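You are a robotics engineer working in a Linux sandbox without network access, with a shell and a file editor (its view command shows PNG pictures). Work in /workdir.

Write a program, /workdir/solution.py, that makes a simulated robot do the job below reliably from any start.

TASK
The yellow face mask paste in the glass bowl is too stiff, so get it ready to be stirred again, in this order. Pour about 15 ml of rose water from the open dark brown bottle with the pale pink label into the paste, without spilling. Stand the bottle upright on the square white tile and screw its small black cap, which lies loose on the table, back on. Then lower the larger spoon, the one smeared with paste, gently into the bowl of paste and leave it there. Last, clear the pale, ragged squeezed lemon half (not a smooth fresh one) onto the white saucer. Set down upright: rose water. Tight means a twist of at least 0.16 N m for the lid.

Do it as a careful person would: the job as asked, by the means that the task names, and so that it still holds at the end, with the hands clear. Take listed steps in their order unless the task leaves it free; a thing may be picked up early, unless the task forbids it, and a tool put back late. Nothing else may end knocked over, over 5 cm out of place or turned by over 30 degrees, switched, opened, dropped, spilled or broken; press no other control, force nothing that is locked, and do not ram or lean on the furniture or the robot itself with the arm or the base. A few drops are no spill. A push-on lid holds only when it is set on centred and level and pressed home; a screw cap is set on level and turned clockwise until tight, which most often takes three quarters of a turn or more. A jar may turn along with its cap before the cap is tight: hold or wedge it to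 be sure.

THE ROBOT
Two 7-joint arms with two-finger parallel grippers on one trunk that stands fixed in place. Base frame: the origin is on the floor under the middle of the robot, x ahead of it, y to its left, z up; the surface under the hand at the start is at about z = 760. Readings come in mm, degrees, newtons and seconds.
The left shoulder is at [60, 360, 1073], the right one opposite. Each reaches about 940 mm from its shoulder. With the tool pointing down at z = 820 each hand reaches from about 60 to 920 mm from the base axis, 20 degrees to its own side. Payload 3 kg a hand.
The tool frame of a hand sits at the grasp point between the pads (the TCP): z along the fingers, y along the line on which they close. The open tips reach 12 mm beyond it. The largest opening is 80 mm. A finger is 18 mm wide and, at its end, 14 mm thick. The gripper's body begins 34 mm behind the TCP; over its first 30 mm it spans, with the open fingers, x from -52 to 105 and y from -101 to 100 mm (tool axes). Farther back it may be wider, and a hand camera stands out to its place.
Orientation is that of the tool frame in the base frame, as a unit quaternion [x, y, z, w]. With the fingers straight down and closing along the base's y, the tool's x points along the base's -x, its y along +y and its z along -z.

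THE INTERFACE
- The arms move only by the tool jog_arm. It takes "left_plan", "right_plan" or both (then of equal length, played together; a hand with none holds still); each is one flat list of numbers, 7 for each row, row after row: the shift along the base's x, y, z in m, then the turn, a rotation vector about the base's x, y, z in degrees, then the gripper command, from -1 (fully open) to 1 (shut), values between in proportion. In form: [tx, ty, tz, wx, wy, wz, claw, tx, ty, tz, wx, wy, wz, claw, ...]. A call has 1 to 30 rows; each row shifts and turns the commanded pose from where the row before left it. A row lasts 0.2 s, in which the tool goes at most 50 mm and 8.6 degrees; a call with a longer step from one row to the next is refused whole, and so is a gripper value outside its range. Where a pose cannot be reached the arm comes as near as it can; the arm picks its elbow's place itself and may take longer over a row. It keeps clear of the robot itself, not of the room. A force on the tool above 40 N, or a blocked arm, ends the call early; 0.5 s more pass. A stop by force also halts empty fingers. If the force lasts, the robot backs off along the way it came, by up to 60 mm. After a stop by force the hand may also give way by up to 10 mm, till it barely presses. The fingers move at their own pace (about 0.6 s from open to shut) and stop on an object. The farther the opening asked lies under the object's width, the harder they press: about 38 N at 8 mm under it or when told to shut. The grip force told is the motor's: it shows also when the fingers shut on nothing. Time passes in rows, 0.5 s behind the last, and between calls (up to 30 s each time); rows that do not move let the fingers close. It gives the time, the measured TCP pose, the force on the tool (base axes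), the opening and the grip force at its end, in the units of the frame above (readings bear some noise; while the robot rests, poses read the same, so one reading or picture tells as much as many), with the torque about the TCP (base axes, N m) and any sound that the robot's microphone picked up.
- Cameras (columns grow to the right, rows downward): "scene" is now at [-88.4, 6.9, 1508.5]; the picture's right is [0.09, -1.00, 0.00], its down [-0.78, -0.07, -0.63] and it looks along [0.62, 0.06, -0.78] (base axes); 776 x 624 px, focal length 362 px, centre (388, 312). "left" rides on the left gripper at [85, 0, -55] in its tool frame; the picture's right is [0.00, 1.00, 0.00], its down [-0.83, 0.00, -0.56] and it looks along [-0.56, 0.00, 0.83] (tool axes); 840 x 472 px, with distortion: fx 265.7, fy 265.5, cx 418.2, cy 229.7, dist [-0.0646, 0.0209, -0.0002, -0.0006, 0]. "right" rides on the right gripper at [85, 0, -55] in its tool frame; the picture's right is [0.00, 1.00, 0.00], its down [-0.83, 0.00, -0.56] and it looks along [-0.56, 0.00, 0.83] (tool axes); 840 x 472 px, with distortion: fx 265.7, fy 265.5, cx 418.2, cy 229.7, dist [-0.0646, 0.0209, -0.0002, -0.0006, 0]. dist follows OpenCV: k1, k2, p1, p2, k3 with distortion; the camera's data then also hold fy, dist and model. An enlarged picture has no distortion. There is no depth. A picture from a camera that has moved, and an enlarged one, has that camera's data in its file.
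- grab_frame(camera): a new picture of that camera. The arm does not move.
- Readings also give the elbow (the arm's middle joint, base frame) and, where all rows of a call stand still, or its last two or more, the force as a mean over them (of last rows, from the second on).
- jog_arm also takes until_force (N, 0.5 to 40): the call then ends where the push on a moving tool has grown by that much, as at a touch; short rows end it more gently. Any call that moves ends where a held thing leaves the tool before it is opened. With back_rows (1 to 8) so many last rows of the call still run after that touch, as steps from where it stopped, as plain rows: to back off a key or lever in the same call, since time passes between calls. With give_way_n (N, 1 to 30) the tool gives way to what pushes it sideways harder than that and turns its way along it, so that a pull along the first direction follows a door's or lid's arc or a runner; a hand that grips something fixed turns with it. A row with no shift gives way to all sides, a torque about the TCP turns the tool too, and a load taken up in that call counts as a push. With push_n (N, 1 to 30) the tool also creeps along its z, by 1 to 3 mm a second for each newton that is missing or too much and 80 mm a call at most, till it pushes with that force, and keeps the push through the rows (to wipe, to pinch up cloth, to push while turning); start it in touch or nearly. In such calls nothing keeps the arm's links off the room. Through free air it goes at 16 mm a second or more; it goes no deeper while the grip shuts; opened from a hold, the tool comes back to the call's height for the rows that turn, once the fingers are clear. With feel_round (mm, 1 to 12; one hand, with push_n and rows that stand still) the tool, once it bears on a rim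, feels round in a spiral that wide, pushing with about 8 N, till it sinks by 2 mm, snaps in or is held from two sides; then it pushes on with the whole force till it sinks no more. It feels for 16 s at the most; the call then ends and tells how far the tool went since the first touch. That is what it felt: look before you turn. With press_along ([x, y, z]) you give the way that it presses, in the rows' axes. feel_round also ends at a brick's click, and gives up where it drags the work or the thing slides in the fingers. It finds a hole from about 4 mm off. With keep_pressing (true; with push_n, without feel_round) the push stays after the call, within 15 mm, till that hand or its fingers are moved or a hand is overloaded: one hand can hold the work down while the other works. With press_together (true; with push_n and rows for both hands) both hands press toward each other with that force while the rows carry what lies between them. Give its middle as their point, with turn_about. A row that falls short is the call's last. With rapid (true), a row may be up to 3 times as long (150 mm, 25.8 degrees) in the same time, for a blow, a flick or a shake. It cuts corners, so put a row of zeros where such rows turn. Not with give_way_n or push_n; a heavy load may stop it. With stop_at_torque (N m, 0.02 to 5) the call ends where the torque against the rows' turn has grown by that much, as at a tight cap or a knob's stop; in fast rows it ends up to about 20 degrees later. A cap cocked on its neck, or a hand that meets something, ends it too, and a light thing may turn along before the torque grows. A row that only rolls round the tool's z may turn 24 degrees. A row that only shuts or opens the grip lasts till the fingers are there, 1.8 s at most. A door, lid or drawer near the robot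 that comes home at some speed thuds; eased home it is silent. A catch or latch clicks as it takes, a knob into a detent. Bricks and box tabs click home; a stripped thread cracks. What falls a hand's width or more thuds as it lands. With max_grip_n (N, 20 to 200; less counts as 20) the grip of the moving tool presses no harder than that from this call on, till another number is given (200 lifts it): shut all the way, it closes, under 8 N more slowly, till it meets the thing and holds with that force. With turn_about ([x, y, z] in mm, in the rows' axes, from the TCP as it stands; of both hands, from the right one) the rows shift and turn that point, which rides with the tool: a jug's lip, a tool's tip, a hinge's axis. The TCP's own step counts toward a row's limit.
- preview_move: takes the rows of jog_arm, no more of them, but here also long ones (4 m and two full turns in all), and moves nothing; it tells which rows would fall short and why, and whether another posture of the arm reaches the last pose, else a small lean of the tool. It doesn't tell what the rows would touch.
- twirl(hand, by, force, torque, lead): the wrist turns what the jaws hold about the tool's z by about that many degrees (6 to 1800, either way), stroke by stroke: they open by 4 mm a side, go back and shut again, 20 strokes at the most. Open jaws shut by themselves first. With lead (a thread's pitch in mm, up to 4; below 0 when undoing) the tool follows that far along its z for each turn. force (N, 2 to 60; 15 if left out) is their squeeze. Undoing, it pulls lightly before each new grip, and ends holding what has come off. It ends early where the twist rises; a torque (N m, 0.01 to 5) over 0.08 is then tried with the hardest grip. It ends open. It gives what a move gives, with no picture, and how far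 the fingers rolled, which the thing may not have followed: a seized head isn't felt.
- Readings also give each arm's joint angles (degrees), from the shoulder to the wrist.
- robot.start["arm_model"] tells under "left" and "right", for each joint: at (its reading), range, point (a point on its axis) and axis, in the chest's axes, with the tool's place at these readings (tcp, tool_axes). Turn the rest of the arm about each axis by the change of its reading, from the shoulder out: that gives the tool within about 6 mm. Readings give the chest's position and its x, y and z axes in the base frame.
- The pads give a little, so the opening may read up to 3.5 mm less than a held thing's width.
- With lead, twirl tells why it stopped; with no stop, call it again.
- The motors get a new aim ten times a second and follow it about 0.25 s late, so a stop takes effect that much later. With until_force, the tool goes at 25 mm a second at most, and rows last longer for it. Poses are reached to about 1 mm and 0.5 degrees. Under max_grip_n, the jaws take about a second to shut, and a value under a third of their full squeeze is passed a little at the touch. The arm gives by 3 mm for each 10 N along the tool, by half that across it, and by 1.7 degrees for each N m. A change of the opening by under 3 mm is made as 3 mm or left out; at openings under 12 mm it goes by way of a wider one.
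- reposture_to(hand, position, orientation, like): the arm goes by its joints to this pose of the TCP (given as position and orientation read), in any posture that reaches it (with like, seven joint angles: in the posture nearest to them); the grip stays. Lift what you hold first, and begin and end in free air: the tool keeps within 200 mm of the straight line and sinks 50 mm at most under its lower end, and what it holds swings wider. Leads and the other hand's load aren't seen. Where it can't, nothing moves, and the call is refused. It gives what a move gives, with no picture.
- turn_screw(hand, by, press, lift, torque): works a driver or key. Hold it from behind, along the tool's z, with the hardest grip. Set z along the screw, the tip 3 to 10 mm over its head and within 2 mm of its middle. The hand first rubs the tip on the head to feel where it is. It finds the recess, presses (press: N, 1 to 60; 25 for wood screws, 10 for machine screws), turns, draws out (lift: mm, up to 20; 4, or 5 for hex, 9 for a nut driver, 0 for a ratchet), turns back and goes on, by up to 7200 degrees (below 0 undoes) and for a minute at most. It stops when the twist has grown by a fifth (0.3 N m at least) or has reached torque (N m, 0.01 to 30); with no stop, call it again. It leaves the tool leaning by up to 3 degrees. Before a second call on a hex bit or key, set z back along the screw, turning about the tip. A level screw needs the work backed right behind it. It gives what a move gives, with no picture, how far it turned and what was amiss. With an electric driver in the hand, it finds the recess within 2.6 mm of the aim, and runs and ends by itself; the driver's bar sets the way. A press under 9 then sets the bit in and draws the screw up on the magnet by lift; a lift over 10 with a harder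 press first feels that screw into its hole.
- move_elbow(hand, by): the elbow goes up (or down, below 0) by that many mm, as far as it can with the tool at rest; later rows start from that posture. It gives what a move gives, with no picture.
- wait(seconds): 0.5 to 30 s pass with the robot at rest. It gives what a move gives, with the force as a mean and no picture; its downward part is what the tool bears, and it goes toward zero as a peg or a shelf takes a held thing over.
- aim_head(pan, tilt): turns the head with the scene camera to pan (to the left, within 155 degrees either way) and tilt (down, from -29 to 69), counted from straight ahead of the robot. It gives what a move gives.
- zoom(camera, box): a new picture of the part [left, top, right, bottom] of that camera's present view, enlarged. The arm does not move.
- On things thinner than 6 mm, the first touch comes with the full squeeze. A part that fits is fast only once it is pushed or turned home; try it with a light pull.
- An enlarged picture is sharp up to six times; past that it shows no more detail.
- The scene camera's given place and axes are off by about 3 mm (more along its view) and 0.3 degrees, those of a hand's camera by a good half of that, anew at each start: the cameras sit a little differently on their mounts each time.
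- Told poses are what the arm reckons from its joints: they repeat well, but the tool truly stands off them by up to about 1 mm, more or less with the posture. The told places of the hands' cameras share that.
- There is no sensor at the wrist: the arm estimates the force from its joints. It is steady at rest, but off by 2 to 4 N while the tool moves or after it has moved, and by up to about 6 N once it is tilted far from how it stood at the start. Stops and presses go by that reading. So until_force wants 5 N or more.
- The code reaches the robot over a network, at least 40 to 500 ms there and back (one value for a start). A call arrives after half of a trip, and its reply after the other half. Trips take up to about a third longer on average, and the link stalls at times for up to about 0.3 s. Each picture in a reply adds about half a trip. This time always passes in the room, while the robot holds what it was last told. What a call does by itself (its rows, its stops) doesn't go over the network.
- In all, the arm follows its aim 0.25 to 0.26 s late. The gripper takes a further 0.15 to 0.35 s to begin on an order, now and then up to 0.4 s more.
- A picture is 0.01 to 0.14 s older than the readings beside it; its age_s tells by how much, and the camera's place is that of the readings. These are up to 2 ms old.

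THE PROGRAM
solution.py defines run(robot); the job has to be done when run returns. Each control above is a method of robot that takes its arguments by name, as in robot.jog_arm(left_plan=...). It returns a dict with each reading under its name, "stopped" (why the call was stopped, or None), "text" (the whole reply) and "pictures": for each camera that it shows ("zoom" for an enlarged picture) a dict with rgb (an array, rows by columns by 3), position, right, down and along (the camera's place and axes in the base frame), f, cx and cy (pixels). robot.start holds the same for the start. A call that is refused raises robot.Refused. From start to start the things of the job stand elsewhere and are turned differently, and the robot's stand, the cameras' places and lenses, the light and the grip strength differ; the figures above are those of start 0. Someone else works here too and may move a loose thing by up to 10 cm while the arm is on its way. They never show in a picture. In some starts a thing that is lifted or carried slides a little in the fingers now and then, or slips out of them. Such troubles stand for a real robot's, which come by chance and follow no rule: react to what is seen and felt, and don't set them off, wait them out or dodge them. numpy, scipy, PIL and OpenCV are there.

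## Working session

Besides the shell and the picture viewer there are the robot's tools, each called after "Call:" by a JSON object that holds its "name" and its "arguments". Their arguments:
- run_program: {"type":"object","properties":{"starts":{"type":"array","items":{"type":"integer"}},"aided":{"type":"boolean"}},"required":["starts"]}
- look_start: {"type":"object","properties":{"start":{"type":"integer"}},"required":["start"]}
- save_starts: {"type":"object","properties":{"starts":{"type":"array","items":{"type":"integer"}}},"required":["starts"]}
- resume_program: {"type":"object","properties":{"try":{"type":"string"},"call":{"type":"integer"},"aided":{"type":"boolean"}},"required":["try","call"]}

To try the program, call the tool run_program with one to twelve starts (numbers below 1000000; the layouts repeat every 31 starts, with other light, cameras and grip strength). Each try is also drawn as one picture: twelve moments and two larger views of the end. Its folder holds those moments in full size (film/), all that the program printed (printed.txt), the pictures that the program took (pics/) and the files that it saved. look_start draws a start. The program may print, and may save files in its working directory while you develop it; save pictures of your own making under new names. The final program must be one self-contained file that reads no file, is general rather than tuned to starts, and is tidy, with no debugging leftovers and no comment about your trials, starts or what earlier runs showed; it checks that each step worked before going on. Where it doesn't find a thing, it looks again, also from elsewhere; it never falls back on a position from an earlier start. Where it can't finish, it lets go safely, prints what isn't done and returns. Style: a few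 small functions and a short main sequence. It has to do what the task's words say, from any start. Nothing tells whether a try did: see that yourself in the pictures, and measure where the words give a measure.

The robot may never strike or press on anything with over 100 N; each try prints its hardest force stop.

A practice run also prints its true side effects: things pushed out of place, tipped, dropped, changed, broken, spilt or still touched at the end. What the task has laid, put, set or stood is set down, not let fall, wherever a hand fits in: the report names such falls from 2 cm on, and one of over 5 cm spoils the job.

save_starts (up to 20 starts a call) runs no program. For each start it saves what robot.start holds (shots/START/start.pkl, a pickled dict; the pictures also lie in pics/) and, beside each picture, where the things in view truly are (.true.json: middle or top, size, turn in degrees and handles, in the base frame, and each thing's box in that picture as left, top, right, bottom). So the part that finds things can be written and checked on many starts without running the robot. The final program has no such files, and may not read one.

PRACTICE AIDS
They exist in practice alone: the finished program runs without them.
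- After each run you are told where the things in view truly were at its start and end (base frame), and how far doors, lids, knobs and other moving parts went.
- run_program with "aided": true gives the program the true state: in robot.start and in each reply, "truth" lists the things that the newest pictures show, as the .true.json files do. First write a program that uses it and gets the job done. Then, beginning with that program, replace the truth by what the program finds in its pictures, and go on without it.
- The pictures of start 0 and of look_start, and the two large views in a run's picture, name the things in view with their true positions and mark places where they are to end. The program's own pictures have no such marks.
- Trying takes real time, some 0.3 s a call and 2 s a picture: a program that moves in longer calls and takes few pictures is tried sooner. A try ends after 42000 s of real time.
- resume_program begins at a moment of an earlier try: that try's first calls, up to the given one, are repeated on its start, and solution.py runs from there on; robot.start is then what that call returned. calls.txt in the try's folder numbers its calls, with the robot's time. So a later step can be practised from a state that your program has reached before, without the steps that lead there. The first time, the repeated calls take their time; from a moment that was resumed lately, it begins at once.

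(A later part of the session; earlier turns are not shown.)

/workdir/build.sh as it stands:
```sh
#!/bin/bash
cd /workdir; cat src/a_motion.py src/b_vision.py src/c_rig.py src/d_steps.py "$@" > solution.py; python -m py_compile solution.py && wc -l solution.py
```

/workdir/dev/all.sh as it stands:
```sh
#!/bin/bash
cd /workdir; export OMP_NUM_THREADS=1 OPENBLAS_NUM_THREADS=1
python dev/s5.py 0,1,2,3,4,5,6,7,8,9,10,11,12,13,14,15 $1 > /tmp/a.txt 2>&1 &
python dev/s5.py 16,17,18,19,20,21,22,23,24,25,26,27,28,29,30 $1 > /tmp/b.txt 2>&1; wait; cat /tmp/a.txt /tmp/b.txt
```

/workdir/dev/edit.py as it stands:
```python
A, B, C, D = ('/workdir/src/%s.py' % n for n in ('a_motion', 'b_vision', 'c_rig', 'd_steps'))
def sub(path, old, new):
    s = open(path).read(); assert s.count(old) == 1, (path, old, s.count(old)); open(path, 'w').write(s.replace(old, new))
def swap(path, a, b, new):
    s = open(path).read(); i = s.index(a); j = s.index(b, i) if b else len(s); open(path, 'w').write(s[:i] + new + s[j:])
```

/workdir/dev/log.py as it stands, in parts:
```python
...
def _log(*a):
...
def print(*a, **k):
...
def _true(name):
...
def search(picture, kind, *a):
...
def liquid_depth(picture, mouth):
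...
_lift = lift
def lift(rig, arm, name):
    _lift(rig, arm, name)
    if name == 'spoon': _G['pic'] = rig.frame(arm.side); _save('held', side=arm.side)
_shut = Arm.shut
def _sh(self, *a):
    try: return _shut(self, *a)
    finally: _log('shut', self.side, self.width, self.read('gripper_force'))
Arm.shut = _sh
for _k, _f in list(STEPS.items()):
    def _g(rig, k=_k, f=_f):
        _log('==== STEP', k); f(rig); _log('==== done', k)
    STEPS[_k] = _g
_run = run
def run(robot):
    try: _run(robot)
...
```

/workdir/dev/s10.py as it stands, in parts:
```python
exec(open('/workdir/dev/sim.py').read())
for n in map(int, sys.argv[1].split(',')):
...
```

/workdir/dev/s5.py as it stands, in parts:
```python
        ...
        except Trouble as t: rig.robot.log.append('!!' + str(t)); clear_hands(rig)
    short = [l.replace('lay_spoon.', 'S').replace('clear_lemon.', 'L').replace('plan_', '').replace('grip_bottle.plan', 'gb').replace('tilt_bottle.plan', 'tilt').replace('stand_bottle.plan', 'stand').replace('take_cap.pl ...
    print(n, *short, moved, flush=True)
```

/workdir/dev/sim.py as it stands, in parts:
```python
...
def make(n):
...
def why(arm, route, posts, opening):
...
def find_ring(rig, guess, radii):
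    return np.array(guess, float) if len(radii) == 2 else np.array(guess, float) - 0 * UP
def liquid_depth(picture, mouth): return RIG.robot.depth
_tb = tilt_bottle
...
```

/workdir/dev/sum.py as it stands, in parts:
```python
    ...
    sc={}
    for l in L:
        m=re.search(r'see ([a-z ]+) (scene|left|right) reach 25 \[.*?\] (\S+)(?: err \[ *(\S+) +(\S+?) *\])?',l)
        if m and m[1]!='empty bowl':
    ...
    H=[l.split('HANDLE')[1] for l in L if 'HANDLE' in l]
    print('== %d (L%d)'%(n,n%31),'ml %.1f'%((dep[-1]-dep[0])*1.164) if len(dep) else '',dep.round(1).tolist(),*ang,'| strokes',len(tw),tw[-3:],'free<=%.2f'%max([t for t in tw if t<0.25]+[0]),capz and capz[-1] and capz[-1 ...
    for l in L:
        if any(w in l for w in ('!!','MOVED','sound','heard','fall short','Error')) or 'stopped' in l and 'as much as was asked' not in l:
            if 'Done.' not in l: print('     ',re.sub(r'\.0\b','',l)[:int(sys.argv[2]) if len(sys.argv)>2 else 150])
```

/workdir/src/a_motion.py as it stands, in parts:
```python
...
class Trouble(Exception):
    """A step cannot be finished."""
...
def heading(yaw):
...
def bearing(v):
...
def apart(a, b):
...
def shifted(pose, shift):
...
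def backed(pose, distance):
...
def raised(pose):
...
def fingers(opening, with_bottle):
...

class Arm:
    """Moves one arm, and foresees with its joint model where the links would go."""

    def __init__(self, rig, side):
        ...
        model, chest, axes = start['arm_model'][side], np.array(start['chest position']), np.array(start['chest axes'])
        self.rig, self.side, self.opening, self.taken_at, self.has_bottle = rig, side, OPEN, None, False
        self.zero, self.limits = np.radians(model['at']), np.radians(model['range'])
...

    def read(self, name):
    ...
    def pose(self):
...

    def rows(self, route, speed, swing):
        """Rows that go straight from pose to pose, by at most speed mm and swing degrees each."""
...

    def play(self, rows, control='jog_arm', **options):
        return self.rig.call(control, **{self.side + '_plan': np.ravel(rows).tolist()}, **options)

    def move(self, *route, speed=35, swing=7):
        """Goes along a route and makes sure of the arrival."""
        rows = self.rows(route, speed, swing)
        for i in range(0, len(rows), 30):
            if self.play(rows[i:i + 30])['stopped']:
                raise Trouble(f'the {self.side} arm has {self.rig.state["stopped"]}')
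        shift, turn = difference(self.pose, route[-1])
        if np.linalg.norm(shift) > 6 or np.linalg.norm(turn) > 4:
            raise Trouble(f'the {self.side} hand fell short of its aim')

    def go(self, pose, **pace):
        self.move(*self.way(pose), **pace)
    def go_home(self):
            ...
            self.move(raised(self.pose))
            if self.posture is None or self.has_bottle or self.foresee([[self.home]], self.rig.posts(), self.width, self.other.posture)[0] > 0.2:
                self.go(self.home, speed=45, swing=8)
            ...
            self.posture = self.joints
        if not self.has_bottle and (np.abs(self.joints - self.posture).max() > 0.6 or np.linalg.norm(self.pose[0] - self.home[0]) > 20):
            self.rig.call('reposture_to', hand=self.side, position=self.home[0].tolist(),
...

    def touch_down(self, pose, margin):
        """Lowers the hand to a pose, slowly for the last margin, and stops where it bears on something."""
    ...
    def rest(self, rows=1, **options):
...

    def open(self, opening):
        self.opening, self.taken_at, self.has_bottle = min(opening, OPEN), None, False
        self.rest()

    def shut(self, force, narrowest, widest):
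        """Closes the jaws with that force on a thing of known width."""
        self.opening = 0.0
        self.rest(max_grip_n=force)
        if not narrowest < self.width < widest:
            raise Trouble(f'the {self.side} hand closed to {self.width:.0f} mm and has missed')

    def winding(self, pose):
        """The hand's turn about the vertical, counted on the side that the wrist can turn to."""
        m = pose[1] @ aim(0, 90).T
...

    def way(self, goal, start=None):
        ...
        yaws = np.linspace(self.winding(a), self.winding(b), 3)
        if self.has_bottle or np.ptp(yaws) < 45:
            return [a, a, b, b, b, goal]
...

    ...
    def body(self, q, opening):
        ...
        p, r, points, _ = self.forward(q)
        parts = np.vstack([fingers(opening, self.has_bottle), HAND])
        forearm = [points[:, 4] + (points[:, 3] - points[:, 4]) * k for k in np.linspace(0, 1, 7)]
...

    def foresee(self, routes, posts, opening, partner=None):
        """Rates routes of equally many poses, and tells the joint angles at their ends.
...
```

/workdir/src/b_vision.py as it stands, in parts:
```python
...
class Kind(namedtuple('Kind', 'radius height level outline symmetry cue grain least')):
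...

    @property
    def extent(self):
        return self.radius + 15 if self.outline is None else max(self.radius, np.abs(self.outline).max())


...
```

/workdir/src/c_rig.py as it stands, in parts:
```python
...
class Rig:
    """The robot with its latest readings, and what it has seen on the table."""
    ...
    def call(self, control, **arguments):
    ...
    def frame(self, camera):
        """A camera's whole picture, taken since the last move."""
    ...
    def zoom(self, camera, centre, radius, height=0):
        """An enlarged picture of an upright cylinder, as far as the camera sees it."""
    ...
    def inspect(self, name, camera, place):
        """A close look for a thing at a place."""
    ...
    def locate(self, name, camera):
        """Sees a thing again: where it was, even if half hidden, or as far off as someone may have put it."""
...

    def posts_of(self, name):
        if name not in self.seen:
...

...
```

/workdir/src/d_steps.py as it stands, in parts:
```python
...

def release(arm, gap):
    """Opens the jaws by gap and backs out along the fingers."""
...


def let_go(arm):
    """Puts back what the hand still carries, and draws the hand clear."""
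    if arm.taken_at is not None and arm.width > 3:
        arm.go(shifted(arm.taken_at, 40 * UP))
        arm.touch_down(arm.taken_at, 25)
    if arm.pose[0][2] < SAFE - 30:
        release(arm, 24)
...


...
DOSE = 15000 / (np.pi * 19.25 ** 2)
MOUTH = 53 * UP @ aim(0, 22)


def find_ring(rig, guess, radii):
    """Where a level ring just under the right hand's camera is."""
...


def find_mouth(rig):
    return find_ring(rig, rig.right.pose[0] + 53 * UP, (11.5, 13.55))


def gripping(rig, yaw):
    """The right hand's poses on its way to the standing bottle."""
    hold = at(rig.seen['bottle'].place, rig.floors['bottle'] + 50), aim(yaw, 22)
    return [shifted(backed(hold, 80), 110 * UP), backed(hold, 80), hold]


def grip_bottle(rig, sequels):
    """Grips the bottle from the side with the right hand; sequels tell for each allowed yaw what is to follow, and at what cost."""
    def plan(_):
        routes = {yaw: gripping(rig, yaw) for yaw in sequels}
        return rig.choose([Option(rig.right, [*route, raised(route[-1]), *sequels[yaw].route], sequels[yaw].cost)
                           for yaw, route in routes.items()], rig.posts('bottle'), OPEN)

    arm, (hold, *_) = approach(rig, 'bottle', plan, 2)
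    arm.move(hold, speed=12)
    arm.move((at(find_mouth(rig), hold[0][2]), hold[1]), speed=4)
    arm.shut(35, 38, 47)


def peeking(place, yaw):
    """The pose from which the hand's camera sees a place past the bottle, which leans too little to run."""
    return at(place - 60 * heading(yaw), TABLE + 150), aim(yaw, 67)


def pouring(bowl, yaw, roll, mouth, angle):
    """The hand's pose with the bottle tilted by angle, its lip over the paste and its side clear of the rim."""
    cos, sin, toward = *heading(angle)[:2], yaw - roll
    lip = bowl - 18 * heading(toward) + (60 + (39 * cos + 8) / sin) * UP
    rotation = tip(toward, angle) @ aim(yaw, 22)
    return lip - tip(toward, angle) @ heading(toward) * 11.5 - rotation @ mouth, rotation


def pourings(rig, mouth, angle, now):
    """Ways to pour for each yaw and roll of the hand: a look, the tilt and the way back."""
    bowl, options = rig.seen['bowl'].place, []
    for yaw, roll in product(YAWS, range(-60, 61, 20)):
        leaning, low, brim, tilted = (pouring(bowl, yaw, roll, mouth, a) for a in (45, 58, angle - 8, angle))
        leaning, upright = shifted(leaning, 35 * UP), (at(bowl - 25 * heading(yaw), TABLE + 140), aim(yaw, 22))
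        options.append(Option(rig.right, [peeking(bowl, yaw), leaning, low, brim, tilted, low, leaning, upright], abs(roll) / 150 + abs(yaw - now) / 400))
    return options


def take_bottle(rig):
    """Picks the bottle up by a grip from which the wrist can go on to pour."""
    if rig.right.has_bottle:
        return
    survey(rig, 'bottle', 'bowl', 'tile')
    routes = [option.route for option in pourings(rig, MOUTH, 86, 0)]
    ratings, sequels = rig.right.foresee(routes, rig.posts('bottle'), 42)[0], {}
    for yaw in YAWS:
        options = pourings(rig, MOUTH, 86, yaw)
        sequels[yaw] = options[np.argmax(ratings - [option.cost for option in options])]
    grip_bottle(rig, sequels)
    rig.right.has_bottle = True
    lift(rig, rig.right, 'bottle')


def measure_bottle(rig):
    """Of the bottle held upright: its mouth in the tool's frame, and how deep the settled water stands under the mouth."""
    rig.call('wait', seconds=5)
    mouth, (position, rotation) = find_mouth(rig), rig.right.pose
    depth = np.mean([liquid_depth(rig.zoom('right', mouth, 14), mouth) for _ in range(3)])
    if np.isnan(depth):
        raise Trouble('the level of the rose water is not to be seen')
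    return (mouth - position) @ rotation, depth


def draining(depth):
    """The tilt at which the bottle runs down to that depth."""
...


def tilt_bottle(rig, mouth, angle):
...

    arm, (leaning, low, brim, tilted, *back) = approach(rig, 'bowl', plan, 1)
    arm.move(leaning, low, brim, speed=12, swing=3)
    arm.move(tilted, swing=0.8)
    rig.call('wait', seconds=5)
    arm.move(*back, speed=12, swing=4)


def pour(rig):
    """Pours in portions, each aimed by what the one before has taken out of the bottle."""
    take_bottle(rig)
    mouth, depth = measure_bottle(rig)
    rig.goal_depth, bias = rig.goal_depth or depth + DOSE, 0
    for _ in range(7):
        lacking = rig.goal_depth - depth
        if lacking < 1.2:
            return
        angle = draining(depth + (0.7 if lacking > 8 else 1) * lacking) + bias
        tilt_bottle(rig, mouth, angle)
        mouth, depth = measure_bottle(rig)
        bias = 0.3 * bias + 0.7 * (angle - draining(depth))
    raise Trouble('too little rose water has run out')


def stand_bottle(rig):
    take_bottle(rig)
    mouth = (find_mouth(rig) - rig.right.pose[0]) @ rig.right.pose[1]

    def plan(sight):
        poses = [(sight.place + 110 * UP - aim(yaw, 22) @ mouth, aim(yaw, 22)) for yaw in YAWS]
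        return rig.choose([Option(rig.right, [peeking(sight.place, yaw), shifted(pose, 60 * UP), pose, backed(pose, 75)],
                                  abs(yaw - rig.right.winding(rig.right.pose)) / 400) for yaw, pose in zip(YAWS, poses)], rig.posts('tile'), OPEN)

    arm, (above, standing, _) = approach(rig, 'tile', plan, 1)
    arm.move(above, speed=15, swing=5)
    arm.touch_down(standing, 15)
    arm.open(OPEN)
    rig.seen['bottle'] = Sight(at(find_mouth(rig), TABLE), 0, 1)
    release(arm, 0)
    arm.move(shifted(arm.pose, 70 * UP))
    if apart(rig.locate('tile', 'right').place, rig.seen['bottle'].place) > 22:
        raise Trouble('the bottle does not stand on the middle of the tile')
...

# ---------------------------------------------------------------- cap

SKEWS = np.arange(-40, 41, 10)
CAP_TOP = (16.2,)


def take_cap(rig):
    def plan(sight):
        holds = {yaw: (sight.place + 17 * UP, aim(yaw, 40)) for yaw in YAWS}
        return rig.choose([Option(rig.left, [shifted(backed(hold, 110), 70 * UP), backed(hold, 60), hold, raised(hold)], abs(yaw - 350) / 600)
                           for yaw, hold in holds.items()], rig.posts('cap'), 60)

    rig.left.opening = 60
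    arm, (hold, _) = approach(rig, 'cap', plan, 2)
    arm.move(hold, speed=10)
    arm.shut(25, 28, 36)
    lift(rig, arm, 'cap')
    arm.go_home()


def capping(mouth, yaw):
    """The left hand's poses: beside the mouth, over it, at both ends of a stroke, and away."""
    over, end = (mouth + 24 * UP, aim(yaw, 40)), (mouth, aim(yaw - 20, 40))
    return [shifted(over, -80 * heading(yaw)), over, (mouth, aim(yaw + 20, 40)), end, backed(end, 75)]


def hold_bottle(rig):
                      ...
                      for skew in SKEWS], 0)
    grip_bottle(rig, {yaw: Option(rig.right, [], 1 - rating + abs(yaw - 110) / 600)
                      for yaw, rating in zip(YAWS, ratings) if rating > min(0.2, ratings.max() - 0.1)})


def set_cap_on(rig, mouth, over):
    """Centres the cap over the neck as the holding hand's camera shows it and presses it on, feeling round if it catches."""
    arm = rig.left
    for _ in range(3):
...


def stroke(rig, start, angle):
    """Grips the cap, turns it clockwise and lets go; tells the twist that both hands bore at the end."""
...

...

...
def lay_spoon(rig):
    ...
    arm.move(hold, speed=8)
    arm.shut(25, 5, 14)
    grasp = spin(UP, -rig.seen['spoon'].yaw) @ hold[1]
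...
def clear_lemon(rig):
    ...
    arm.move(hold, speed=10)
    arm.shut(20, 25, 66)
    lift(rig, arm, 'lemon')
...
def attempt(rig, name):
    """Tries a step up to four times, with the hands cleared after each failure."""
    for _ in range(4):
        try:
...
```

```bash
cd /workdir && cp -r src src_026 && cat > /tmp/e.py <<'E'
exec(open('/workdir/dev/edit.py').read())
sub(A, "self.rig, self.side, self.opening, self.taken_at, self.has_bottle = rig, side, OPEN, None, False",
       "self.rig, self.side, self.opening, self.load = rig, side, OPEN, None")
sub(A, "class Arm:\n", "Load = namedtuple('Load', 'name origin width')\n\n\nclass Arm:\n")
sub(A, '''    def rows(self, route''', '''    def holds(self, *names):
        return self.load is not None and self.load.name in names

    def rows(self, route''')
swap(A, "    def play(self", "    def move(self", '''    def play(self, rows, control='jog_arm', **options):
        reply = self.rig.call(control, **{self.side + '_plan': np.ravel(rows).tolist()}, **options)
        for arm in (self, self.other):
            arm.check_load()
        return reply

    def check_load(self):
        """If the jaws have lost what they carried, opens them again so that they catch on nothing."""
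        if self.load and self.width < 0.75 * self.load.width - 1:
            name, _, width = self.load
            self.open(width + 20)
            raise Trouble(f'the {name} has slipped out of the {self.side} hand')

''')
sub(A, "if self.posture is None or self.has_bottle or self", "if self.posture is None or self.load or self")
sub(A, "if not self.has_bottle and (np.abs", "if not self.load and (np.abs")
swap(A, "    def open(self", "    def winding", '''    def open(self, opening):
        self.opening, self.load = min(opening, OPEN), None
        self.rest()

    def shut(self, force, narrowest, widest):
        """Closes the jaws with that force on a thing of known width."""
        before, self.opening = self.opening, 0.0
        self.rest(max_grip_n=force)
        if not narrowest < self.width < widest:
            self.open(before)
            raise Trouble(f'the {self.side} hand has missed its grip')

''')
sub(A, "if self.has_bottle or np.ptp(yaws) < 45:", "if self.holds('bottle', 'cap') or np.ptp(yaws) < 45:")
sub(A, "fingers(opening, self.has_bottle)", "fingers(opening, self.holds('bottle'))")

sub(C, '''    def posts_of(self''', '''    def confirm(self, name, camera):
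        """Makes sure at the last moment that a thing, by now half hidden by the hand, is still in its place."""
        place = self.seen[name].place
        sight = self.inspect(name, camera, place)
        if sight.score < 0.3 * THINGS[name].least or apart(sight.place, place) > 10:
            raise Trouble(f'the {name} has been moved')

    def posts_of(self''')

swap(D, "def lift(", "def release", '''def lift(rig, arm, name):
    """Raises a thing that has just been gripped, and remembers where it can be put back."""
    arm.load = Load(name, arm.pose, arm.width)
    del rig.seen[name]
    arm.move(shifted(arm.pose, 20 * UP), speed=7)
    arm.move(shifted(arm.pose, 40 * UP), speed=15)


def put_back(arm):
    arm.go(shifted(arm.load.origin, 60 * UP))
    arm.touch_down(arm.load.origin, 18)


''')
sub(D, '''    if arm.taken_at is not None and arm.width > 3:
        arm.go(shifted(arm.taken_at, 40 * UP))
        arm.touch_down(arm.taken_at, 25)
''', '''    if arm.load:
        put_back(arm)
''')
swap(D, "MOUTH = 53", "def find_ring", '''MOUTH = np.array([-2.5, 0, 53]) @ aim(0, 22)


''')
swap(D, "def find_mouth", "def peeking", '''def find_mouth(rig):
    position, rotation = rig.right.pose
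    return find_ring(rig, position + rotation @ MOUTH, (11.5, 13.55))


def gripping(rig, yaw):
    """The right hand's poses on its way to the standing bottle."""
    hold = at(rig.seen['bottle'].place, rig.floors['bottle'] + 103) - aim(yaw, 22) @ MOUTH, aim(yaw, 22)
    return [shifted(backed(hold, 80), 110 * UP), backed(hold, 80), hold]


def centre_on_bottle(rig):
    """Brings the open jaws evenly round the bottle that stands between them."""
    rig.seen['bottle'] = Sight(at(find_mouth(rig), rig.floors['bottle']), 0, 1)
    rig.right.move(gripping(rig, bearing(rig.right.pose[1][:, 2]))[-1], speed=4)


def reach_bottle(rig, sequels):
    """Brings the right hand to the bottle; sequels tell for each allowed yaw what is to follow, and at what cost."""
    def plan(_):
        routes = {yaw: gripping(rig, yaw) for yaw in sequels}
        return rig.choose([Option(rig.right, [*route, raised(route[-1]), *sequels[yaw].route], sequels[yaw].cost)
                           for yaw, route in routes.items()], rig.posts('bottle'), OPEN)

    arm, (hold, *_) = approach(rig, 'bottle', plan, 2)
    arm.move(backed(hold, 3), speed=12)
    centre_on_bottle(rig)


def lift_bottle(rig):
    """Grips and raises the bottle, and tells where its mouth is in the tool's frame."""
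    rig.right.shut(35, 38, 47)
    lift(rig, rig.right, 'bottle')
    position, rotation = rig.right.pose
    return (find_mouth(rig) - position) @ rotation


''')
sub(D, "(60 + (39 * cos + 8) / sin) * UP", "(60 + abs(roll) / 4 + (39 * cos + 8) / sin) * UP")
swap(D, "def pourings", "def draining", '''def pourings(rig, mouth, angle, now):
    """Ways to pour for each yaw and roll of the hand: a look, the tilt and the way back."""
    bowl, options = rig.seen['bowl'].place, []
    for yaw, roll in product(YAWS, range(-60, 61, 20)):
        leaning, low, brim, tilted = (pouring(bowl, yaw, roll, mouth, a) for a in (45, 58, angle - 8, angle))
        coming = [peeking(bowl, yaw), shifted(leaning, 35 * UP), low]
        options.append(Option(rig.right, [*coming, brim, tilted, *coming[::-1]], abs(roll) / 150 + abs(yaw - now) / 400))
    return options


def reach_to_pour(rig):
    """Brings the hand to the bottle from a side from which the wrist can go on to pour, unless it is still there."""
    if rig.right.pose[0][2] < TABLE + 70:
        return
    survey(rig, 'bottle', 'bowl', 'tile')
    routes = [option.route for option in pourings(rig, MOUTH, 86, 0)]
    ratings, sequels = rig.right.foresee(routes, rig.posts('bottle'), 42)[0], {}
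    for yaw in YAWS:
        options = pourings(rig, MOUTH, 86, yaw)
        sequels[yaw] = options[np.argmax(ratings - [option.cost for option in options])]
    reach_bottle(rig, sequels)


def water_depth(rig):
    """How deep the settled water stands under the mouth of the standing bottle."""
    rig.call('wait', seconds=4)
    mouth = find_mouth(rig)
    depth = np.mean([liquid_depth(rig.zoom('right', mouth, 14), mouth) for _ in range(3)])
    if np.isnan(depth):
        raise Trouble('the level of the rose water is not to be seen')
    return depth


''')
swap(D, "    arm, (leaning, low, brim", "# ---------------------------------------------------------------- cap", '''    arm, (leaning, low, brim, tilted, *back) = approach(rig, 'bowl', plan, 1)
    arm.move(leaning, low, speed=12, swing=3)
    try:
        rig.confirm('bowl', 'right')
        arm.move(brim, speed=12, swing=3)
        arm.move(tilted, swing=0.8)
        rig.call('wait', seconds=5)
    finally:
        arm.move(*back, speed=12, swing=4)


def pour(rig):
    """Pours in portions. The bottle is stood down after each, and its level tells how far to tilt it for the next."""
    reach_to_pour(rig)
    depth = water_depth(rig)
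    rig.goal_depth, bias = rig.goal_depth or depth + DOSE, 0
    for count in range(1, 8):
        lacking = rig.goal_depth - depth
        if lacking < 1.2:
            return
        angle = draining(depth + (0.7 if lacking > 8 else 0.9) * lacking) + bias
        tilt_bottle(rig, lift_bottle(rig), angle)
        put_back(rig.right)
        rig.right.open(OPEN)
        centre_on_bottle(rig)
        depth = water_depth(rig)
        bias = min(0.3 * bias + 0.7 * (angle - draining(depth)), count / 2)
    raise Trouble('too little rose water has run out')


def stand_bottle(rig):
    def plan(sight):
        poses = [(sight.place + 110 * UP - aim(yaw, 22) @ mouth, aim(yaw, 22)) for yaw in YAWS]
        return rig.choose([Option(rig.right, [peeking(sight.place, yaw), shifted(pose, 60 * UP), pose, backed(pose, 75)],
                                  abs(yaw - rig.right.winding(rig.right.pose)) / 400) for yaw, pose in zip(YAWS, poses)], rig.posts('tile'), OPEN)

    reach_to_pour(rig)
    mouth = lift_bottle(rig)
    arm, (above, standing, _) = approach(rig, 'tile', plan, 1)
    arm.move(above, speed=15, swing=5)
    arm.touch_down(standing, 18)
    arm.open(OPEN)
    rig.seen['bottle'] = Sight(at(find_mouth(rig), TABLE), 0, 1)
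    release(arm, 0)
    arm.move(shifted(arm.pose, 70 * UP))
    if apart(rig.locate('tile', 'right').place, rig.seen['bottle'].place) > 22:
        raise Trouble('the bottle does not stand on the middle of the tile')
    rig.floors['bottle'] = TABLE + 7
    rig.settle('tile')


''')
swap(D, "def take_cap", "def capping", '''def take_cap(rig):
    """Picks the cap up with the left hand and holds it level, to the left of the bottle."""
    def plan(sight):
        holds = {yaw: (sight.place + 17 * UP, aim(yaw, 40)) for yaw in YAWS}
        return rig.choose([Option(rig.left, [shifted(backed(hold, 110), 70 * UP), backed(hold, 60), hold, raised(hold), waiting], abs(yaw - 320) / 600)
                           for yaw, hold in holds.items()], rig.posts('cap'), 60)

    waiting, rig.left.opening = raised((rig.seen['bottle'].place - 220 * heading(-60), aim(-60, 40))), 60
    arm, (hold, *_) = approach(rig, 'cap', plan, 2)
    arm.move(hold, speed=10)
    rig.confirm('cap', 'left')
    arm.shut(25, 28, 36)
    lift(rig, arm, 'cap')
    arm.go(waiting)


''')
sub(D, '''    grip_bottle(rig, {yaw: Option(rig.right, [], 1 - rating + abs(yaw - 110) / 600)
                      for yaw, rating in zip(YAWS, ratings) if rating > min(0.2, ratings.max() - 0.1)})
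''', '''    reach_bottle(rig, {yaw: Option(rig.right, [], 1 - rating + abs(yaw - 110) / 600)
                       for yaw, rating in zip(YAWS, ratings) if rating > min(0.2, ratings.max() - 0.1)})
    rig.right.shut(35, 38, 47)
''')
swap(D, "def set_cap_on", "def stroke", '''def press_cap(rig, mouth, top):
    """Presses the centred cap down, feeling round if it catches; tells whether it has gone over the neck."""
    for feeling in ({}, {'feel_round': 3}):
        rig.left.rest(12, push_n=7, press_along=[0, 0, -1], **feeling)
        rig.left.rest(3, push_n=1, press_along=[0, 0, -1])
        if find_ring(rig, rig.left.pose[0] + top, CAP_TOP)[2] - mouth[2] < 13:
            return True
    return False


def set_cap_on(rig, mouth, over):
    """Centres the cap over the neck as the holding hand's camera shows it, and sets it on so that it stays when let go."""
    arm = rig.left
    for _ in range(4):
        arm.move(over, speed=8)
        top = find_ring(rig, over[0], CAP_TOP) - arm.pose[0]
        arm.move((mouth + 22 * UP - top, over[1]), speed=3)
        if press_cap(rig, mouth, top):
            load = arm.load
            arm.open(44)
            seat = find_ring(rig, mouth + 9 * UP, CAP_TOP)
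            if apart(seat, mouth) < 3:
                return
            arm.move((seat - 3 * UP, over[1]), speed=3)
            arm.shut(25, 28, 36)
            arm.load = load
        arm.move((at(arm.pose[0], over[0][2]), over[1]), speed=5)
    raise Trouble('the cap does not go onto the neck')


''')
sub(D, '''    set_cap_on(rig, mouth, over)
    arm.open(44)
''', '''    set_cap_on(rig, mouth, over)
''')
sub(D, "(mouth + 24 * UP, aim(yaw, 40))", "(mouth + 29 * UP, aim(yaw, 40))")
sub(D, '''    arm.shut(25, 5, 14)''', '''    rig.confirm('spoon', arm.side)
    arm.shut(25, 5, 14)''')
sub(D, '''    arm.shut(20, 25, 66)''', '''    rig.confirm('lemon', arm.side)
    arm.shut(20, 25, 66)''')
sub(D, '''up to four times, with the hands cleared after each failure."""
    for _ in range(4):''', '''up to six times, with the hands cleared after each failure."""
    for _ in range(6):''')
E
python /tmp/e.py && grep -n "has_bottle\|taken_at" src/*.py; sed -i "s/grip_bottle.plan/reach_bottle.plan/" dev/s5.py; time dev/all.sh
```

```text
0 tilt:r0.92 yaw100/c0.0 tilt:r0.92 yaw100/c0.0 cap:l0.86 gb:r0.95 !!the cap does not go onto the neck Staking:r0.54 Slay:r0.54 
1 gb:r0.59 tilt:r0.64 yaw90/c0.1 tilt:r0.64 yaw90/c0.1 cap:l0.12 gb:r0.95 cap_bottle:l0.75 !!the cap does not go onto the neck REPOSTURE left Staking:r0.54 Slay:r0.54 REPOSTURE right 
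2 gb:r0.59 tilt:r0.64 yaw90/c0.1 tilt:r0.64 yaw90/c0.1 cap:l0.44 gb:r0.95 cap_bottle:l0.88 !!the cap does not go onto the neck Slay:r0.95 REPOSTURE right 
3 tilt:r0.92 yaw100/c0.0 tilt:r0.89 yaw110/c0.0 cap:l0.86 gb:r0.95 !!the cap does not go onto the neck Slay:r0.98 
4 gb:r0.69 tilt:r0.84 yaw-20/c0.0 tilt:r0.70 yaw-20/c0.0 REPOSTURE right cap:l0.86 gb:r0.98 !!the cap does not go onto the neck Slay:l0.94 Llaying:l0.57 Llaying:l0.41 
5 gb:r0.59 tilt:r0.64 yaw-30/c0.1 tilt:r0.64 yaw-30/c0.1 cap:l-0.11 gb:r0.97 cap_bottle:l0.02 !!the cap does not go onto the neck Slay:l0.94 
6 tilt:r0.92 yaw-80/c0.0 tilt:r0.92 yaw-80/c0.0 cap:l0.05 gb:NONE !!there is no free way for the hand Slay:r0.98 
7 gb:r0.53 tilt:r0.60 yaw-30/c0.1 tilt:r0.54 yaw-30/c0.1 cap:l0.85 cap_bottle:l0.95 !!the cap does not go onto the neck Slay:r0.94 
8 gb:r0.59 tilt:r0.64 yaw-30/c0.1 tilt:r0.64 yaw-30/c0.1 cap:l0.10 cap_bottle:l0.09 !!the cap does not go onto the neck REPOSTURE left Slay:l0.94 
9 gb:r0.59 tilt:r0.64 yaw-30/c0.1 tilt:r0.64 yaw-30/c0.1 cap:l0.50 cap_bottle:l0.50 !!the cap does not go onto the neck Staking:l0.63 Slay:l0.63 REPOSTURE left 
10 gb:r0.20 tilt:r0.92 yaw-80/c0.0 tilt:r0.92 yaw-80/c0.0 cap:NONE !!there is no free way for the hand Slay:r0.98 
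11 gb:r0.97 tilt:r0.92 yaw120/c0.0 tilt:r0.92 yaw120/c0.0 cap:l0.21 gb:r0.56 cap_bottle:l0.20 !!the cap does not go onto the neck Slay:l0.94 
12 gb:r0.59 tilt:r0.64 yaw90/c0.1 tilt:r0.64 yaw90/c0.1 cap:l0.86 gb:r0.95 !!the cap does not go onto the neck Slay:l0.94 
13 tilt:r0.92 yaw-60/c0.0 tilt:r0.92 yaw-60/c0.0 cap:NONE !!there is no free way for the hand Slay:l0.98 
14 tilt:r0.92 yaw120/c0.0 tilt:r0.92 yaw120/c0.0 cap:l0.51 gb:r0.95 cap_bottle:l0.53 !!the cap does not go onto the neck Slay:r0.98 REPOSTURE right 
15 gb:r0.59 tilt:r0.64 yaw90/c0.1 tilt:r0.64 yaw90/c0.1 cap:l0.86 gb:r0.95 !!the cap does not go onto the neck Staking:r0.68 Slay:r0.75 
16 gb:r0.56 tilt:r0.62 yaw-30/c0.2 tilt:r0.58 yaw-30/c0.2 cap:l0.74 cap_bottle:l0.17 !!the cap does not go onto the neck Slay:r0.94 REPOSTURE right 
17 gb:r0.59 tilt:r0.64 yaw100/c0.1 tilt:r0.64 yaw100/c0.1 cap:l0.86 gb:r0.95 cap_bottle:l0.93 !!the cap does not go onto the neck Staking:r0.52 Slay:r0.55 REPOSTURE right 
18 tilt:r0.92 yaw-60/c0.0 tilt:r0.92 yaw-60/c0.0 cap:l0.58 cap_bottle:l0.31 !!the cap does not go onto the neck Slay:r0.98 
19 tilt:r0.92 yaw-50/c0.0 tilt:r0.92 yaw-50/c0.0 cap:l0.06 gb:NONE !!there is no free way for the hand Slay:r0.98 
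20 tilt:r0.92 yaw-40/c0.0 tilt:r0.92 yaw-40/c0.0 cap:l0.86 cap_bottle:NONE !!there is no free way for the hand Slay:r0.98 
21 gb:r0.97 tilt:r0.92 yaw120/c0.0 tilt:r0.92 yaw120/c0.0 cap:l0.86 gb:r0.95 !!the cap does not go onto the neck Slay:r0.98 
22 tilt:r0.92 yaw-70/c0.0 tilt:r0.92 yaw-70/c0.0 cap:l0.72 cap_bottle:l0.31 !!the cap does not go onto the neck Slay:r0.98 
23 gb:r-0.01 tilt:r0.35 yaw70/c0.3 tilt:r0.35 yaw70/c0.3 cap:l0.86 gb:r0.95 cap_bottle:l0.40 !!the cap does not go onto the neck Slay:r0.94 Llaying:l0.95 
24 gb:r0.46 tilt:r0.68 yaw-20/c0.0 tilt:r0.64 yaw-20/c0.1 stand:r0.98 cap:l0.59 gb:r0.98 !!the cap does not go onto the neck Slay:r0.95 
25 gb:r0.97 tilt:r0.92 yaw-80/c0.0 tilt:r0.92 yaw-80/c0.0 cap:l-0.06 cap_bottle:l0.79 !!the cap does not go onto the neck Slay:r0.98 REPOSTURE right 
26 gb:r-0.01 tilt:r0.47 yaw-0/c0.3 tilt:r0.47 yaw-0/c0.3 cap:l0.86 cap_bottle:l0.96 !!the cap does not go onto the neck Staking:l0.50 Slay:l0.51 
27 gb:r0.98 tilt:r0.92 yaw110/c0.0 tilt:r0.92 yaw110/c0.0 cap:l0.86 gb:r0.95 !!the cap does not go onto the neck Slay:r0.98 
28 gb:r0.92 tilt:r0.92 yaw-20/c0.0 tilt:r0.92 yaw-20/c0.0 cap:l0.07 cap_bottle:l0.02 !!the cap does not go onto the neck REPOSTURE right Slay:r0.95 REPOSTURE right Llaying:l0.33 Llaying:l0.30 
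29 tilt:r0.92 yaw110/c0.0 tilt:r0.92 yaw110/c0.0 cap:l0.86 gb:r0.95 cap_bottle:l0.94 !!the cap does not go onto the neck Slay:r0.98 
30 tilt:r0.92 yaw110/c0.0 tilt:r0.92 yaw110/c0.0 cap:l0.40 gb:r0.95 cap_bottle:l0.41 !!the cap does not go onto the neck Slay:r0.98 REPOSTURE right 
real	3m12.682s
user	5m51.936s
sys	0m21.426s
```

```bash
cd /workdir && python - <<'E'
s=open('dev/sim.py').read()
s=s.replace("""    return np.array(guess, float) if len(radii) == 2 else np.array(guess, float) - 0 * UP
""","""    return at(rig.robot.W['bottle'][0], guess[2]) if len(radii) == 2 else np.array(guess, float)
def press_cap(rig, mouth, top):
    rig.left.move(shifted(rig.left.pose, -12 * UP)); return True
""")
open('dev/sim.py','w').write(s)
E
cat > dev/s11.py <<'E'
exec(open('/workdir/dev/sim.py').read())
_c2 = Rig.choose
def c3(self, options, posts, opening):
    a = options[0].arm; r = a.foresee([o.route for o in options], posts, opening)[0]; o = options[r.argmax()]
    if r.max() < 0.5: print('    ', sys._getframe(1).f_code.co_qualname, round(bearing(o.route[0][1][:, 2])), why(a, o.route, posts, opening))
    return _c2(self, options, posts, opening)
Rig.choose = c3
for n in map(int, sys.argv[1].split(',')):
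    rig = make(n); survey(rig); W = rig.robot.W; W['bottle'][0] = W['tile'][0].copy(); rig.floors['bottle'] = 767; rig.settle('tile')
    print(n, 'cap', W['cap'][0][:2], 'tile', W['tile'][0][:2])
    try: cap_bottle(rig)
    except Trouble as t: print('    ', t)
E
python dev/s11.py 1,5,6,8,10,13,19,20,25,28
```

```text
1 cap [390. -90.] tile [508. -89.]
     take_cap.<locals>.plan -90 (0.12, 'j7', -1, array([  4., -20.,  33., 148.,  14.,  50., 117.]), array([ 393.,  106., 1000.]))
5 cap [390.  10.] tile [ 342. -227.]
     take_cap.<locals>.plan -150 (0.0, 'j5', 5, array([ 11., -22.,  65., 151., 164.,  10.,  39.]), array([232., -36., 960.]))
     reach_bottle.<locals>.plan 120 (0.25, 'room', 2, array([ -4.,  20.,  -7., 141.,  46.,  83.,  13.]), array([ 378., -289.,  847.]))
     cap_bottle -70 (0.03, 'j5', -3, array([ 11., -23.,  65., 152., 163.,  10.,  41.]), array([232., -36., 960.]))
6 cap [390. -90.] tile [ 382. -220.]
     take_cap.<locals>.plan -150 (0.1, 'j5', 5, array([ 12., -16.,  56., 150., 162.,  11.,  32.]), array([272., -29., 960.]))
     reach_bottle.<locals>.plan 80 (0.33, 'j4', 4, array([ 11., -18., -14., 167.,  83.,  64.,  32.]), array([ 382., -218.,  960.]))
     cap_bottle -140 (0.13, 'j5', -3, array([ 11., -16.,  57., 150., 161.,  11.,  33.]), array([272., -29., 960.]))
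8 cap [390.  10.] tile [ 467. -246.]
     take_cap.<locals>.plan -80 (0.11, 'j5', 5, array([ 37.,   1.,  19., 137., 162.,   8.,  16.]), array([357., -55., 960.]))
     cap_bottle -120 (0.11, 'j5', -3, array([ 35.,   1.,  22., 137., 162.,   8.,  15.]), array([357., -55., 960.]))
10 cap [ 540. -140.] tile [ 495. -322.]
     take_cap.<locals>.plan -150 (-8.79, 'miss', 5, array([ 52.,  13.,   6., 121., 164.,   3.,  11.]), array([ 385., -131.,  960.]))
     there is no free way for the hand
13 cap [540.  10.] tile [ 533. -128.]
     take_cap.<locals>.plan -170 (-0.42, 'stretch', -2, array([ 18.,  67.,  10.,  32.,  21., 122.,  40.]), array([623.,  25., 960.]))
     there is no free way for the hand
19 cap [440.  10.] tile [ 392. -237.]
     take_cap.<locals>.plan -140 (0.12, 'j5', 5, array([  2., -14.,  65., 147., 162.,  11.,  32.]), array([282., -46., 960.]))
     reach_bottle.<locals>.plan 70 (-0.84, 'room', 3, array([ 18.,  13., -28., 163.,  98.,  73.,   6.]), array([ 380., -270.,  832.]))
     there is no free way for the hand
20 cap [540. -40.] tile [ 640. -284.]
     cap_bottle -80 (0.0, 'j7', 3, array([ 46.,  63.,   9.,  66.,  48.,   3., 119.]), array([ 640., -284.,  870.]))
     there is no free way for the hand
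25 cap [390. -90.] tile [ 475. -124.]
     take_cap.<locals>.plan -110 (-0.06, 'room', 3, array([ 19.,  37.,  28., 124.,  85.,  30.,  30.]), array([390., -90., 777.]))
28 cap [ 490. -140.] tile [ 479. -354.]
     take_cap.<locals>.plan 40 (0.03, 'j5', 5, array([  37.,   17.,   20.,  117., -163.,    3.,  -23.]), array([ 369., -163.,  960.]))
     cap_bottle -40 (0.0, 'j5', -4, array([  38.,   17.,   19.,  117., -164.,    3.,  -22.]), array([ 369., -163.,  960.]))
```

```bash
cd /workdir && cat > /tmp/e.py <<'E'
exec(open('/workdir/dev/edit.py').read())
sub(A, "if self.holds('bottle', 'cap') or np.ptp(yaws) < 45:", "if self.has_bottle or np.ptp(yaws) < 45:")
sub(A, "fingers(opening, self.holds('bottle'))", "fingers(opening, self.has_bottle)")
sub(A, '''    def holds(self, *names):
        return self.load is not None and self.load.name in names
''', '''    @property
    def has_bottle(self):
        return self.load is not None and self.load.name == 'bottle'
''')
swap(D, "def take_cap", "def capping", '''def take_cap(rig):
    """Picks the cap up with the left hand and holds it out of the right hand's way."""
    def plan(sight):
        holds = {yaw: (sight.place + 17 * UP, aim(yaw, 40)) for yaw in YAWS}
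        return rig.choose([Option(rig.left, [shifted(backed(hold, 110), 70 * UP), backed(hold, 60), hold, *rig.left.way(WAITING, hold)],
                                  abs(yaw - 330) / 600) for yaw, hold in holds.items()], rig.posts('cap'), 60)

    rig.left.opening = 60
    arm, (hold, *_) = approach(rig, 'cap', plan, 2)
    arm.move(hold, speed=10)
    rig.confirm('cap', 'left')
    arm.shut(25, 28, 36)
    lift(rig, arm, 'cap')
    arm.go(WAITING)


''')
sub(D, "CAP_TOP = (16.2,)\n", "CAP_TOP = (16.2,)\nWAITING = np.array([500.0, 300.0, SAFE]), aim(270, 90)\n")
E
python /tmp/e.py; export OMP_NUM_THREADS=1 OPENBLAS_NUM_THREADS=1; (python dev/s11.py 0,1,2,3,4,5,6,7,8,9,10,11,12,13,14,15 > /tmp/a.txt &  python dev/s11.py 16,17,18,19,20,21,22,23,24,25,26,27,28,29,30 > /tmp/b.txt; wait); cat /tmp/a.txt /tmp/b.txt | grep -B1 "^    " | grep -v "^--"
```

```text
10 cap [ 540. -140.] tile [ 495. -322.]
     take_cap.<locals>.plan -140 (0.41, 'j7', 7, array([ 22.,  -2.,  -1., 139.,  -0.,  43., 111.]), array([510., 190., 960.]))
13 cap [540.  10.] tile [ 533. -128.]
     take_cap.<locals>.plan 10 (0.46, 'room', 3, array([  38.,   36.,    3.,  120., -106.,   40.,  -32.]), array([540.,  10., 777.]))
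16 cap [490.  10.] tile [ 716. -187.]
     cap_bottle -50 (0.45, 'j7', -3, array([ -0.,   2.,  19., 134.,  -1.,  44., 110.]), array([541., 194., 960.]))
19 cap [440.  10.] tile [ 392. -237.]
     cap_bottle -30 (0.47, 'j7', -3, array([ -3., -10.,  28., 147.,   7.,  42., 110.]), array([456., 176., 960.]))
20 cap [540. -40.] tile [ 640. -284.]
     cap_bottle -50 (0.31, 'j7', -3, array([ -3.,   1.,  26., 135.,  -1.,  44., 113.]), array([522., 169., 960.]))
```

```bash
cd /workdir && sed -i 's/SAFE\]), aim(270, 90)/SAFE]), aim(250, 90)/' src/d_steps.py && dev/all.sh | sed -E 's/ [A-Za-z_]+:[lr]0\.[5-9][0-9]//g; s/ yaw[^ ]*//g; s/ REPOSTURE [a-z]+//g' | awk 'NF>1'; dev/all.sh 1 | sed -E 's/ [A-Za-z_]+:[lr]0\.[3-9][0-9]//g; s/ yaw[^ ]*//g; s/ REPOSTURE [a-z]+//g' | grep ":"
```

```text
4 Llaying:l0.30 
10 gb:r0.20 
13 cap:l0.46 
23 gb:r-0.01 tilt:r0.35 tilt:r0.35 
24 gb:r0.46 
26 gb:r-0.01 tilt:r0.47 tilt:r0.47 Staking:l0.49 Slay:l0.49 
28 Llaying:l0.36 Llaying:l0.23 
1 Staking:NONE !!there is no free way for the hand  lemon[547.  98.] bowl[ 885. -149.] saucer[887. 127.]
7 Staking:NONE !!there is no free way for the hand  bottle[ 573. -107.] cap[502. -17.] spoon[531. 225.]
10 gb:r0.20  lemon[802.  14.] tile[ 429. -332.] saucer[658. 163.]
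13 cap:l0.08  saucer[859. 155.] bottle[646. -64.] bowl[505. 146.]
16 tilt:r0.29 tilt:r0.29  saucer[801. 303.] bowl[799.  68.] spoon[631. -66.]
23 gb:r-0.01  cap[563.   6.] lemon[797.  34.] bottle[ 806. -295.]
26 gb:r-0.01 Staking:l0.15 Slay:l0.15  bowl[871.  -6.] bottle[ 647. -170.] cap[527.  38.]
```

```bash
cd /workdir && cat > dev/s12.py <<'E'
exec(open('/workdir/dev/sim.py').read())
_c2 = Rig.choose
def c3(self, options, posts, opening):
    for a in {o.arm for o in options}:
        own = [o for o in options if o.arm is a]
        r = a.foresee([o.route for o in own], posts, opening)[0]
        if r.max() < 0.3 and VERB:
            for i in np.argsort(-r)[:VERB]: print('    ', a.side, sys._getframe(1).f_code.co_qualname, round(bearing(own[i].route[0][1][:, 2])), why(a, own[i].route, posts, opening))
    return _c2(self, options, posts, opening)
Rig.choose = c3
def free(W, name, p, rig, m=12):
    mine = [p - b * heading(W[name][1]) for b in (range(0, 150, 20) if name == 'spoon' else [0])]
    rest = [(q - b * heading(y), THINGS[k].radius) for k, (q, y) in W.items() if k != name for b in (range(0, 150, 20) if k == 'spoon' else [0])] + [(c, c[2]) for c in rig.robot.clutter]
    return all(apart(a, q) > r + THINGS[name].radius + m for a in mine for q, r in rest)
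if sys.argv[1] == 'gb':
    VERB = 3
    for n in (10, 23, 26):
        rig = make(n); print(n, rig.robot.W['bottle'][0], rig.robot.W['bowl'][0]); reach_to_pour(rig)
else:
    VERB = 0
    for n in map(int, sys.argv[1].split(',')):
        out = []
        for d in range(0, 360, 60):
            rig = make(n); survey(rig); W = rig.robot.W; W['bottle'][0] = W['tile'][0].copy(); W['cap'][0] = W['tile'][0].copy(); survey(rig); rig.settle('tile', 'bottle', 'cap')
            p0 = W['spoon'][0]; p = p0 + 90 * heading(d + 30)
            if not free(W, 'spoon', p, rig): out.append('x'); continue
            W['spoon'][0] = p
            try: lay_spoon(rig); out.append([l for l in rig.robot.log if 'taking' in l][-1].split(':')[1])
            except Trouble as t: out.append('NONE')
        print(n, p0[:2].round(), W['spoon'][1], W['bowl'][0][:2], *out, flush=True)
E
export OMP_NUM_THREADS=1 OPENBLAS_NUM_THREADS=1; python dev/s12.py gb; (python dev/s12.py 0,1,2,3,4,5,6,7,8,9,10,11,12,13,14,15 > /tmp/a.txt &  python dev/s12.py 16,17,18,19,20,21,22,23,24,25,26,27,28,29,30 > /tmp/b.txt; wait); cat /tmp/a.txt /tmp/b.txt | grep -E "NONE|[lr]-|[lr]0\.[0-2]"
```

```text
10 [ 789. -266.  760.] [ 658. -287.  760.]
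     right reach_bottle.<locals>.plan -80 (0.2, 'room', 3, array([ 30.,  70., -16.,  59., -52.,  79., -54.]), array([ 789., -268.,  810.]))
     right reach_bottle.<locals>.plan -30 (0.12, 'room', 3, array([  36.,   53.,  -28.,   95., -106.,   32.,  -27.]), array([ 791., -267.,  810.]))
     right reach_bottle.<locals>.plan 80 (0.12, 'room', 3, array([-18.,  61.,  19.,  78.,  62.,  62.,  50.]), array([ 789., -264.,  810.]))
23 [ 782. -244.  760.] [ 890. -108.  760.]
     right reach_bottle.<locals>.plan 80 (-0.01, 'room', 10, array([14., 68., -2., 57., 26., 21., 81.]), array([ 915., -171.,  844.]))
     right reach_bottle.<locals>.plan 70 (-0.01, 'room', 10, array([14., 68., -2., 57., 25., 21., 82.]), array([ 915., -171.,  844.]))
     right reach_bottle.<locals>.plan 100 (-0.01, 'room', 10, array([15., 68., -4., 57., 29., 21., 80.]), array([ 915., -171.,  844.]))
26 [ 638. -123.  760.] [852.  36. 760.]
     right reach_bottle.<locals>.plan 0 (-0.01, 'room', 10, array([  12.,   68.,   28.,   64.,  -28.,   18., -120.]), array([801.,  81., 844.]))
     right reach_bottle.<locals>.plan -40 (-0.01, 'room', 10, array([  18.,   69.,   20.,   59.,  -30.,   19., -104.]), array([810.,  89., 844.]))
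     right reach_bottle.<locals>.plan -50 (-0.01, 'room', 10, array([  18.,   69.,   19.,   59.,  -30.,   19., -104.]), array([810.,  89., 844.]))Traceback (most recent call last):
  File "/workdir/dev/s12.py", line 28, in <module>
    try: lay_spoon(rig); out.append([l for l in rig.robot.log if 'taking' in l][-1].split(':')[1])
                                    ~~~~~~~~~~~~~~~~~~~~~~~~~~~~~~~~~~~~~~~~~~~^^^^
IndexError: list index out of range
Traceback (most recent call last):
  File "/workdir/dev/s12.py", line 28, in <module>
    try: lay_spoon(rig); out.append([l for l in rig.robot.log if 'taking' in l][-1].split(':')[1])
                                    ~~~~~~~~~~~~~~~~~~~~~~~~~~~~~~~~~~~~~~~~~~~^^^^
IndexError: list index out of range
```

```bash
cd /workdir && sed -i "s/\[l for l in rig.robot.log if 'taking' in l\]\[-1\]/[l for l in rig.robot.log if 'c3' in l][-2]/" dev/s12.py; export OMP_NUM_THREADS=1 OPENBLAS_NUM_THREADS=1; (python dev/s12.py 0,1,2,3,4,5,6,7,8,9,10,11,12,13,14,15 > /tmp/a.txt &  python dev/s12.py 16,17,18,19,20,21,22,23,24,25,26,27,28,29,30 > /tmp/b.txt; wait); cat /tmp/a.txt /tmp/b.txt | grep -E "NONE|[lr]-|[lr]0\.[0-2]"
```

```text
Still running in the background as job /tmp/bash_jobs.1000/573e0a691eac (pid 3582).
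```

```bash
cat /tmp/bash_jobs.1000/573e0a691eac/stdout /tmp/bash_jobs.1000/573e0a691eac/stderr; wc -l /tmp/a.txt /tmp/b.txt
```

```text
0 [493. 242.] -158.0 [ 782. -180.] NONE x NONE r0.90 r0.77 x
1 [532. 194.] 167.0 [820. -79.] NONE l0.91 l0.64 r0.45 r0.41 x
2 [379.  67.] 7.423857781019487e-15 [816. -71.] l0.34 l0.11 r1.00 r1.00 r1.00 r1.00
3 [446. 238.] -50.000000000000014 [771. -71.] r0.09 NONE r1.00 r1.00 r1.00 r1.00
4 [473. 261.] -10.000000000000005 [792. -62.] NONE x l1.00 l1.00 l1.00 l1.00
5 [454. 342.] -30.00000000000001 [822. -11.] l1.00 x l0.20 l1.00 l0.45 l1.00
9 [385. 117.] -40.00000000000001 [ 852. -106.] x l0.60 l0.66 r1.00 r1.00 l0.04
11 [414. 284.] -49.99999999999999 [ 758. -163.] NONE x l0.24 r1.00 r1.00 l1.00
13 [581. 252.] 50.00000000000001 [583. 106.] l0.39 NONE l0.98 r1.00 x l1.00
18 [389. 166.] -50.00000000000001 [ 676. -238.] x NONE r1.00 r1.00 r1.00 r1.00
26 [486. 230.] -80.0 [852.  36.] NONE NONE l0.39 l0.15 l0.48 l0.50
  16 /tmp/a.txt
  15 /tmp/b.txt
  31 total
```

```bash
cd /workdir && python - <<'E'
s=open('dev/log.py').read()
s=s.replace("_shut = Arm.shut", """_conf = Rig.confirm
def _cf(self, name, camera):
    _log('CONFIRM', name)
    try: _conf(self, name, camera)
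    except Trouble:
        t = _true(name); true = np.array(t['centre'], float) + (61 * heading(t['yaw']) if name == 'spoon' else 0) if t else None
        if t is None or apart(true, self.seen[name].place) > 8: raise
        _log('!! FALSE ALARM', name)
Rig.confirm = _cf
_shut = Arm.shut""")
open('dev/log.py','w').write(s)
s=open('dev/sum.py').read()
s=s.replace("'sound','heard','fall short','Error'","'heard','Error'")
s=s.replace("""    for l in L:
        m=re.search""","""    conf=[]
    for i,l in enumerate(L):
        if 'CONFIRM' in L[i-1]:
            m=re.search(r'see (...).*? reach 25 \\[.*?\\] (\\S+)(?: err \\[ *(\\S+) +(\\S+?) *\\])?',l)
            if m: conf.append('%s%s/%.0f'%(m[1],m[2][1:],np.hypot(float(m[3] or 0),float(m[4] or 0))))
            continue
        m=re.search""").replace("'|',*weak)","'|',*weak,'| conf',*conf)")
open('dev/sum.py','w').write(s)
E
./build.sh dev/log.py
```

```text
1249 solution.py
```

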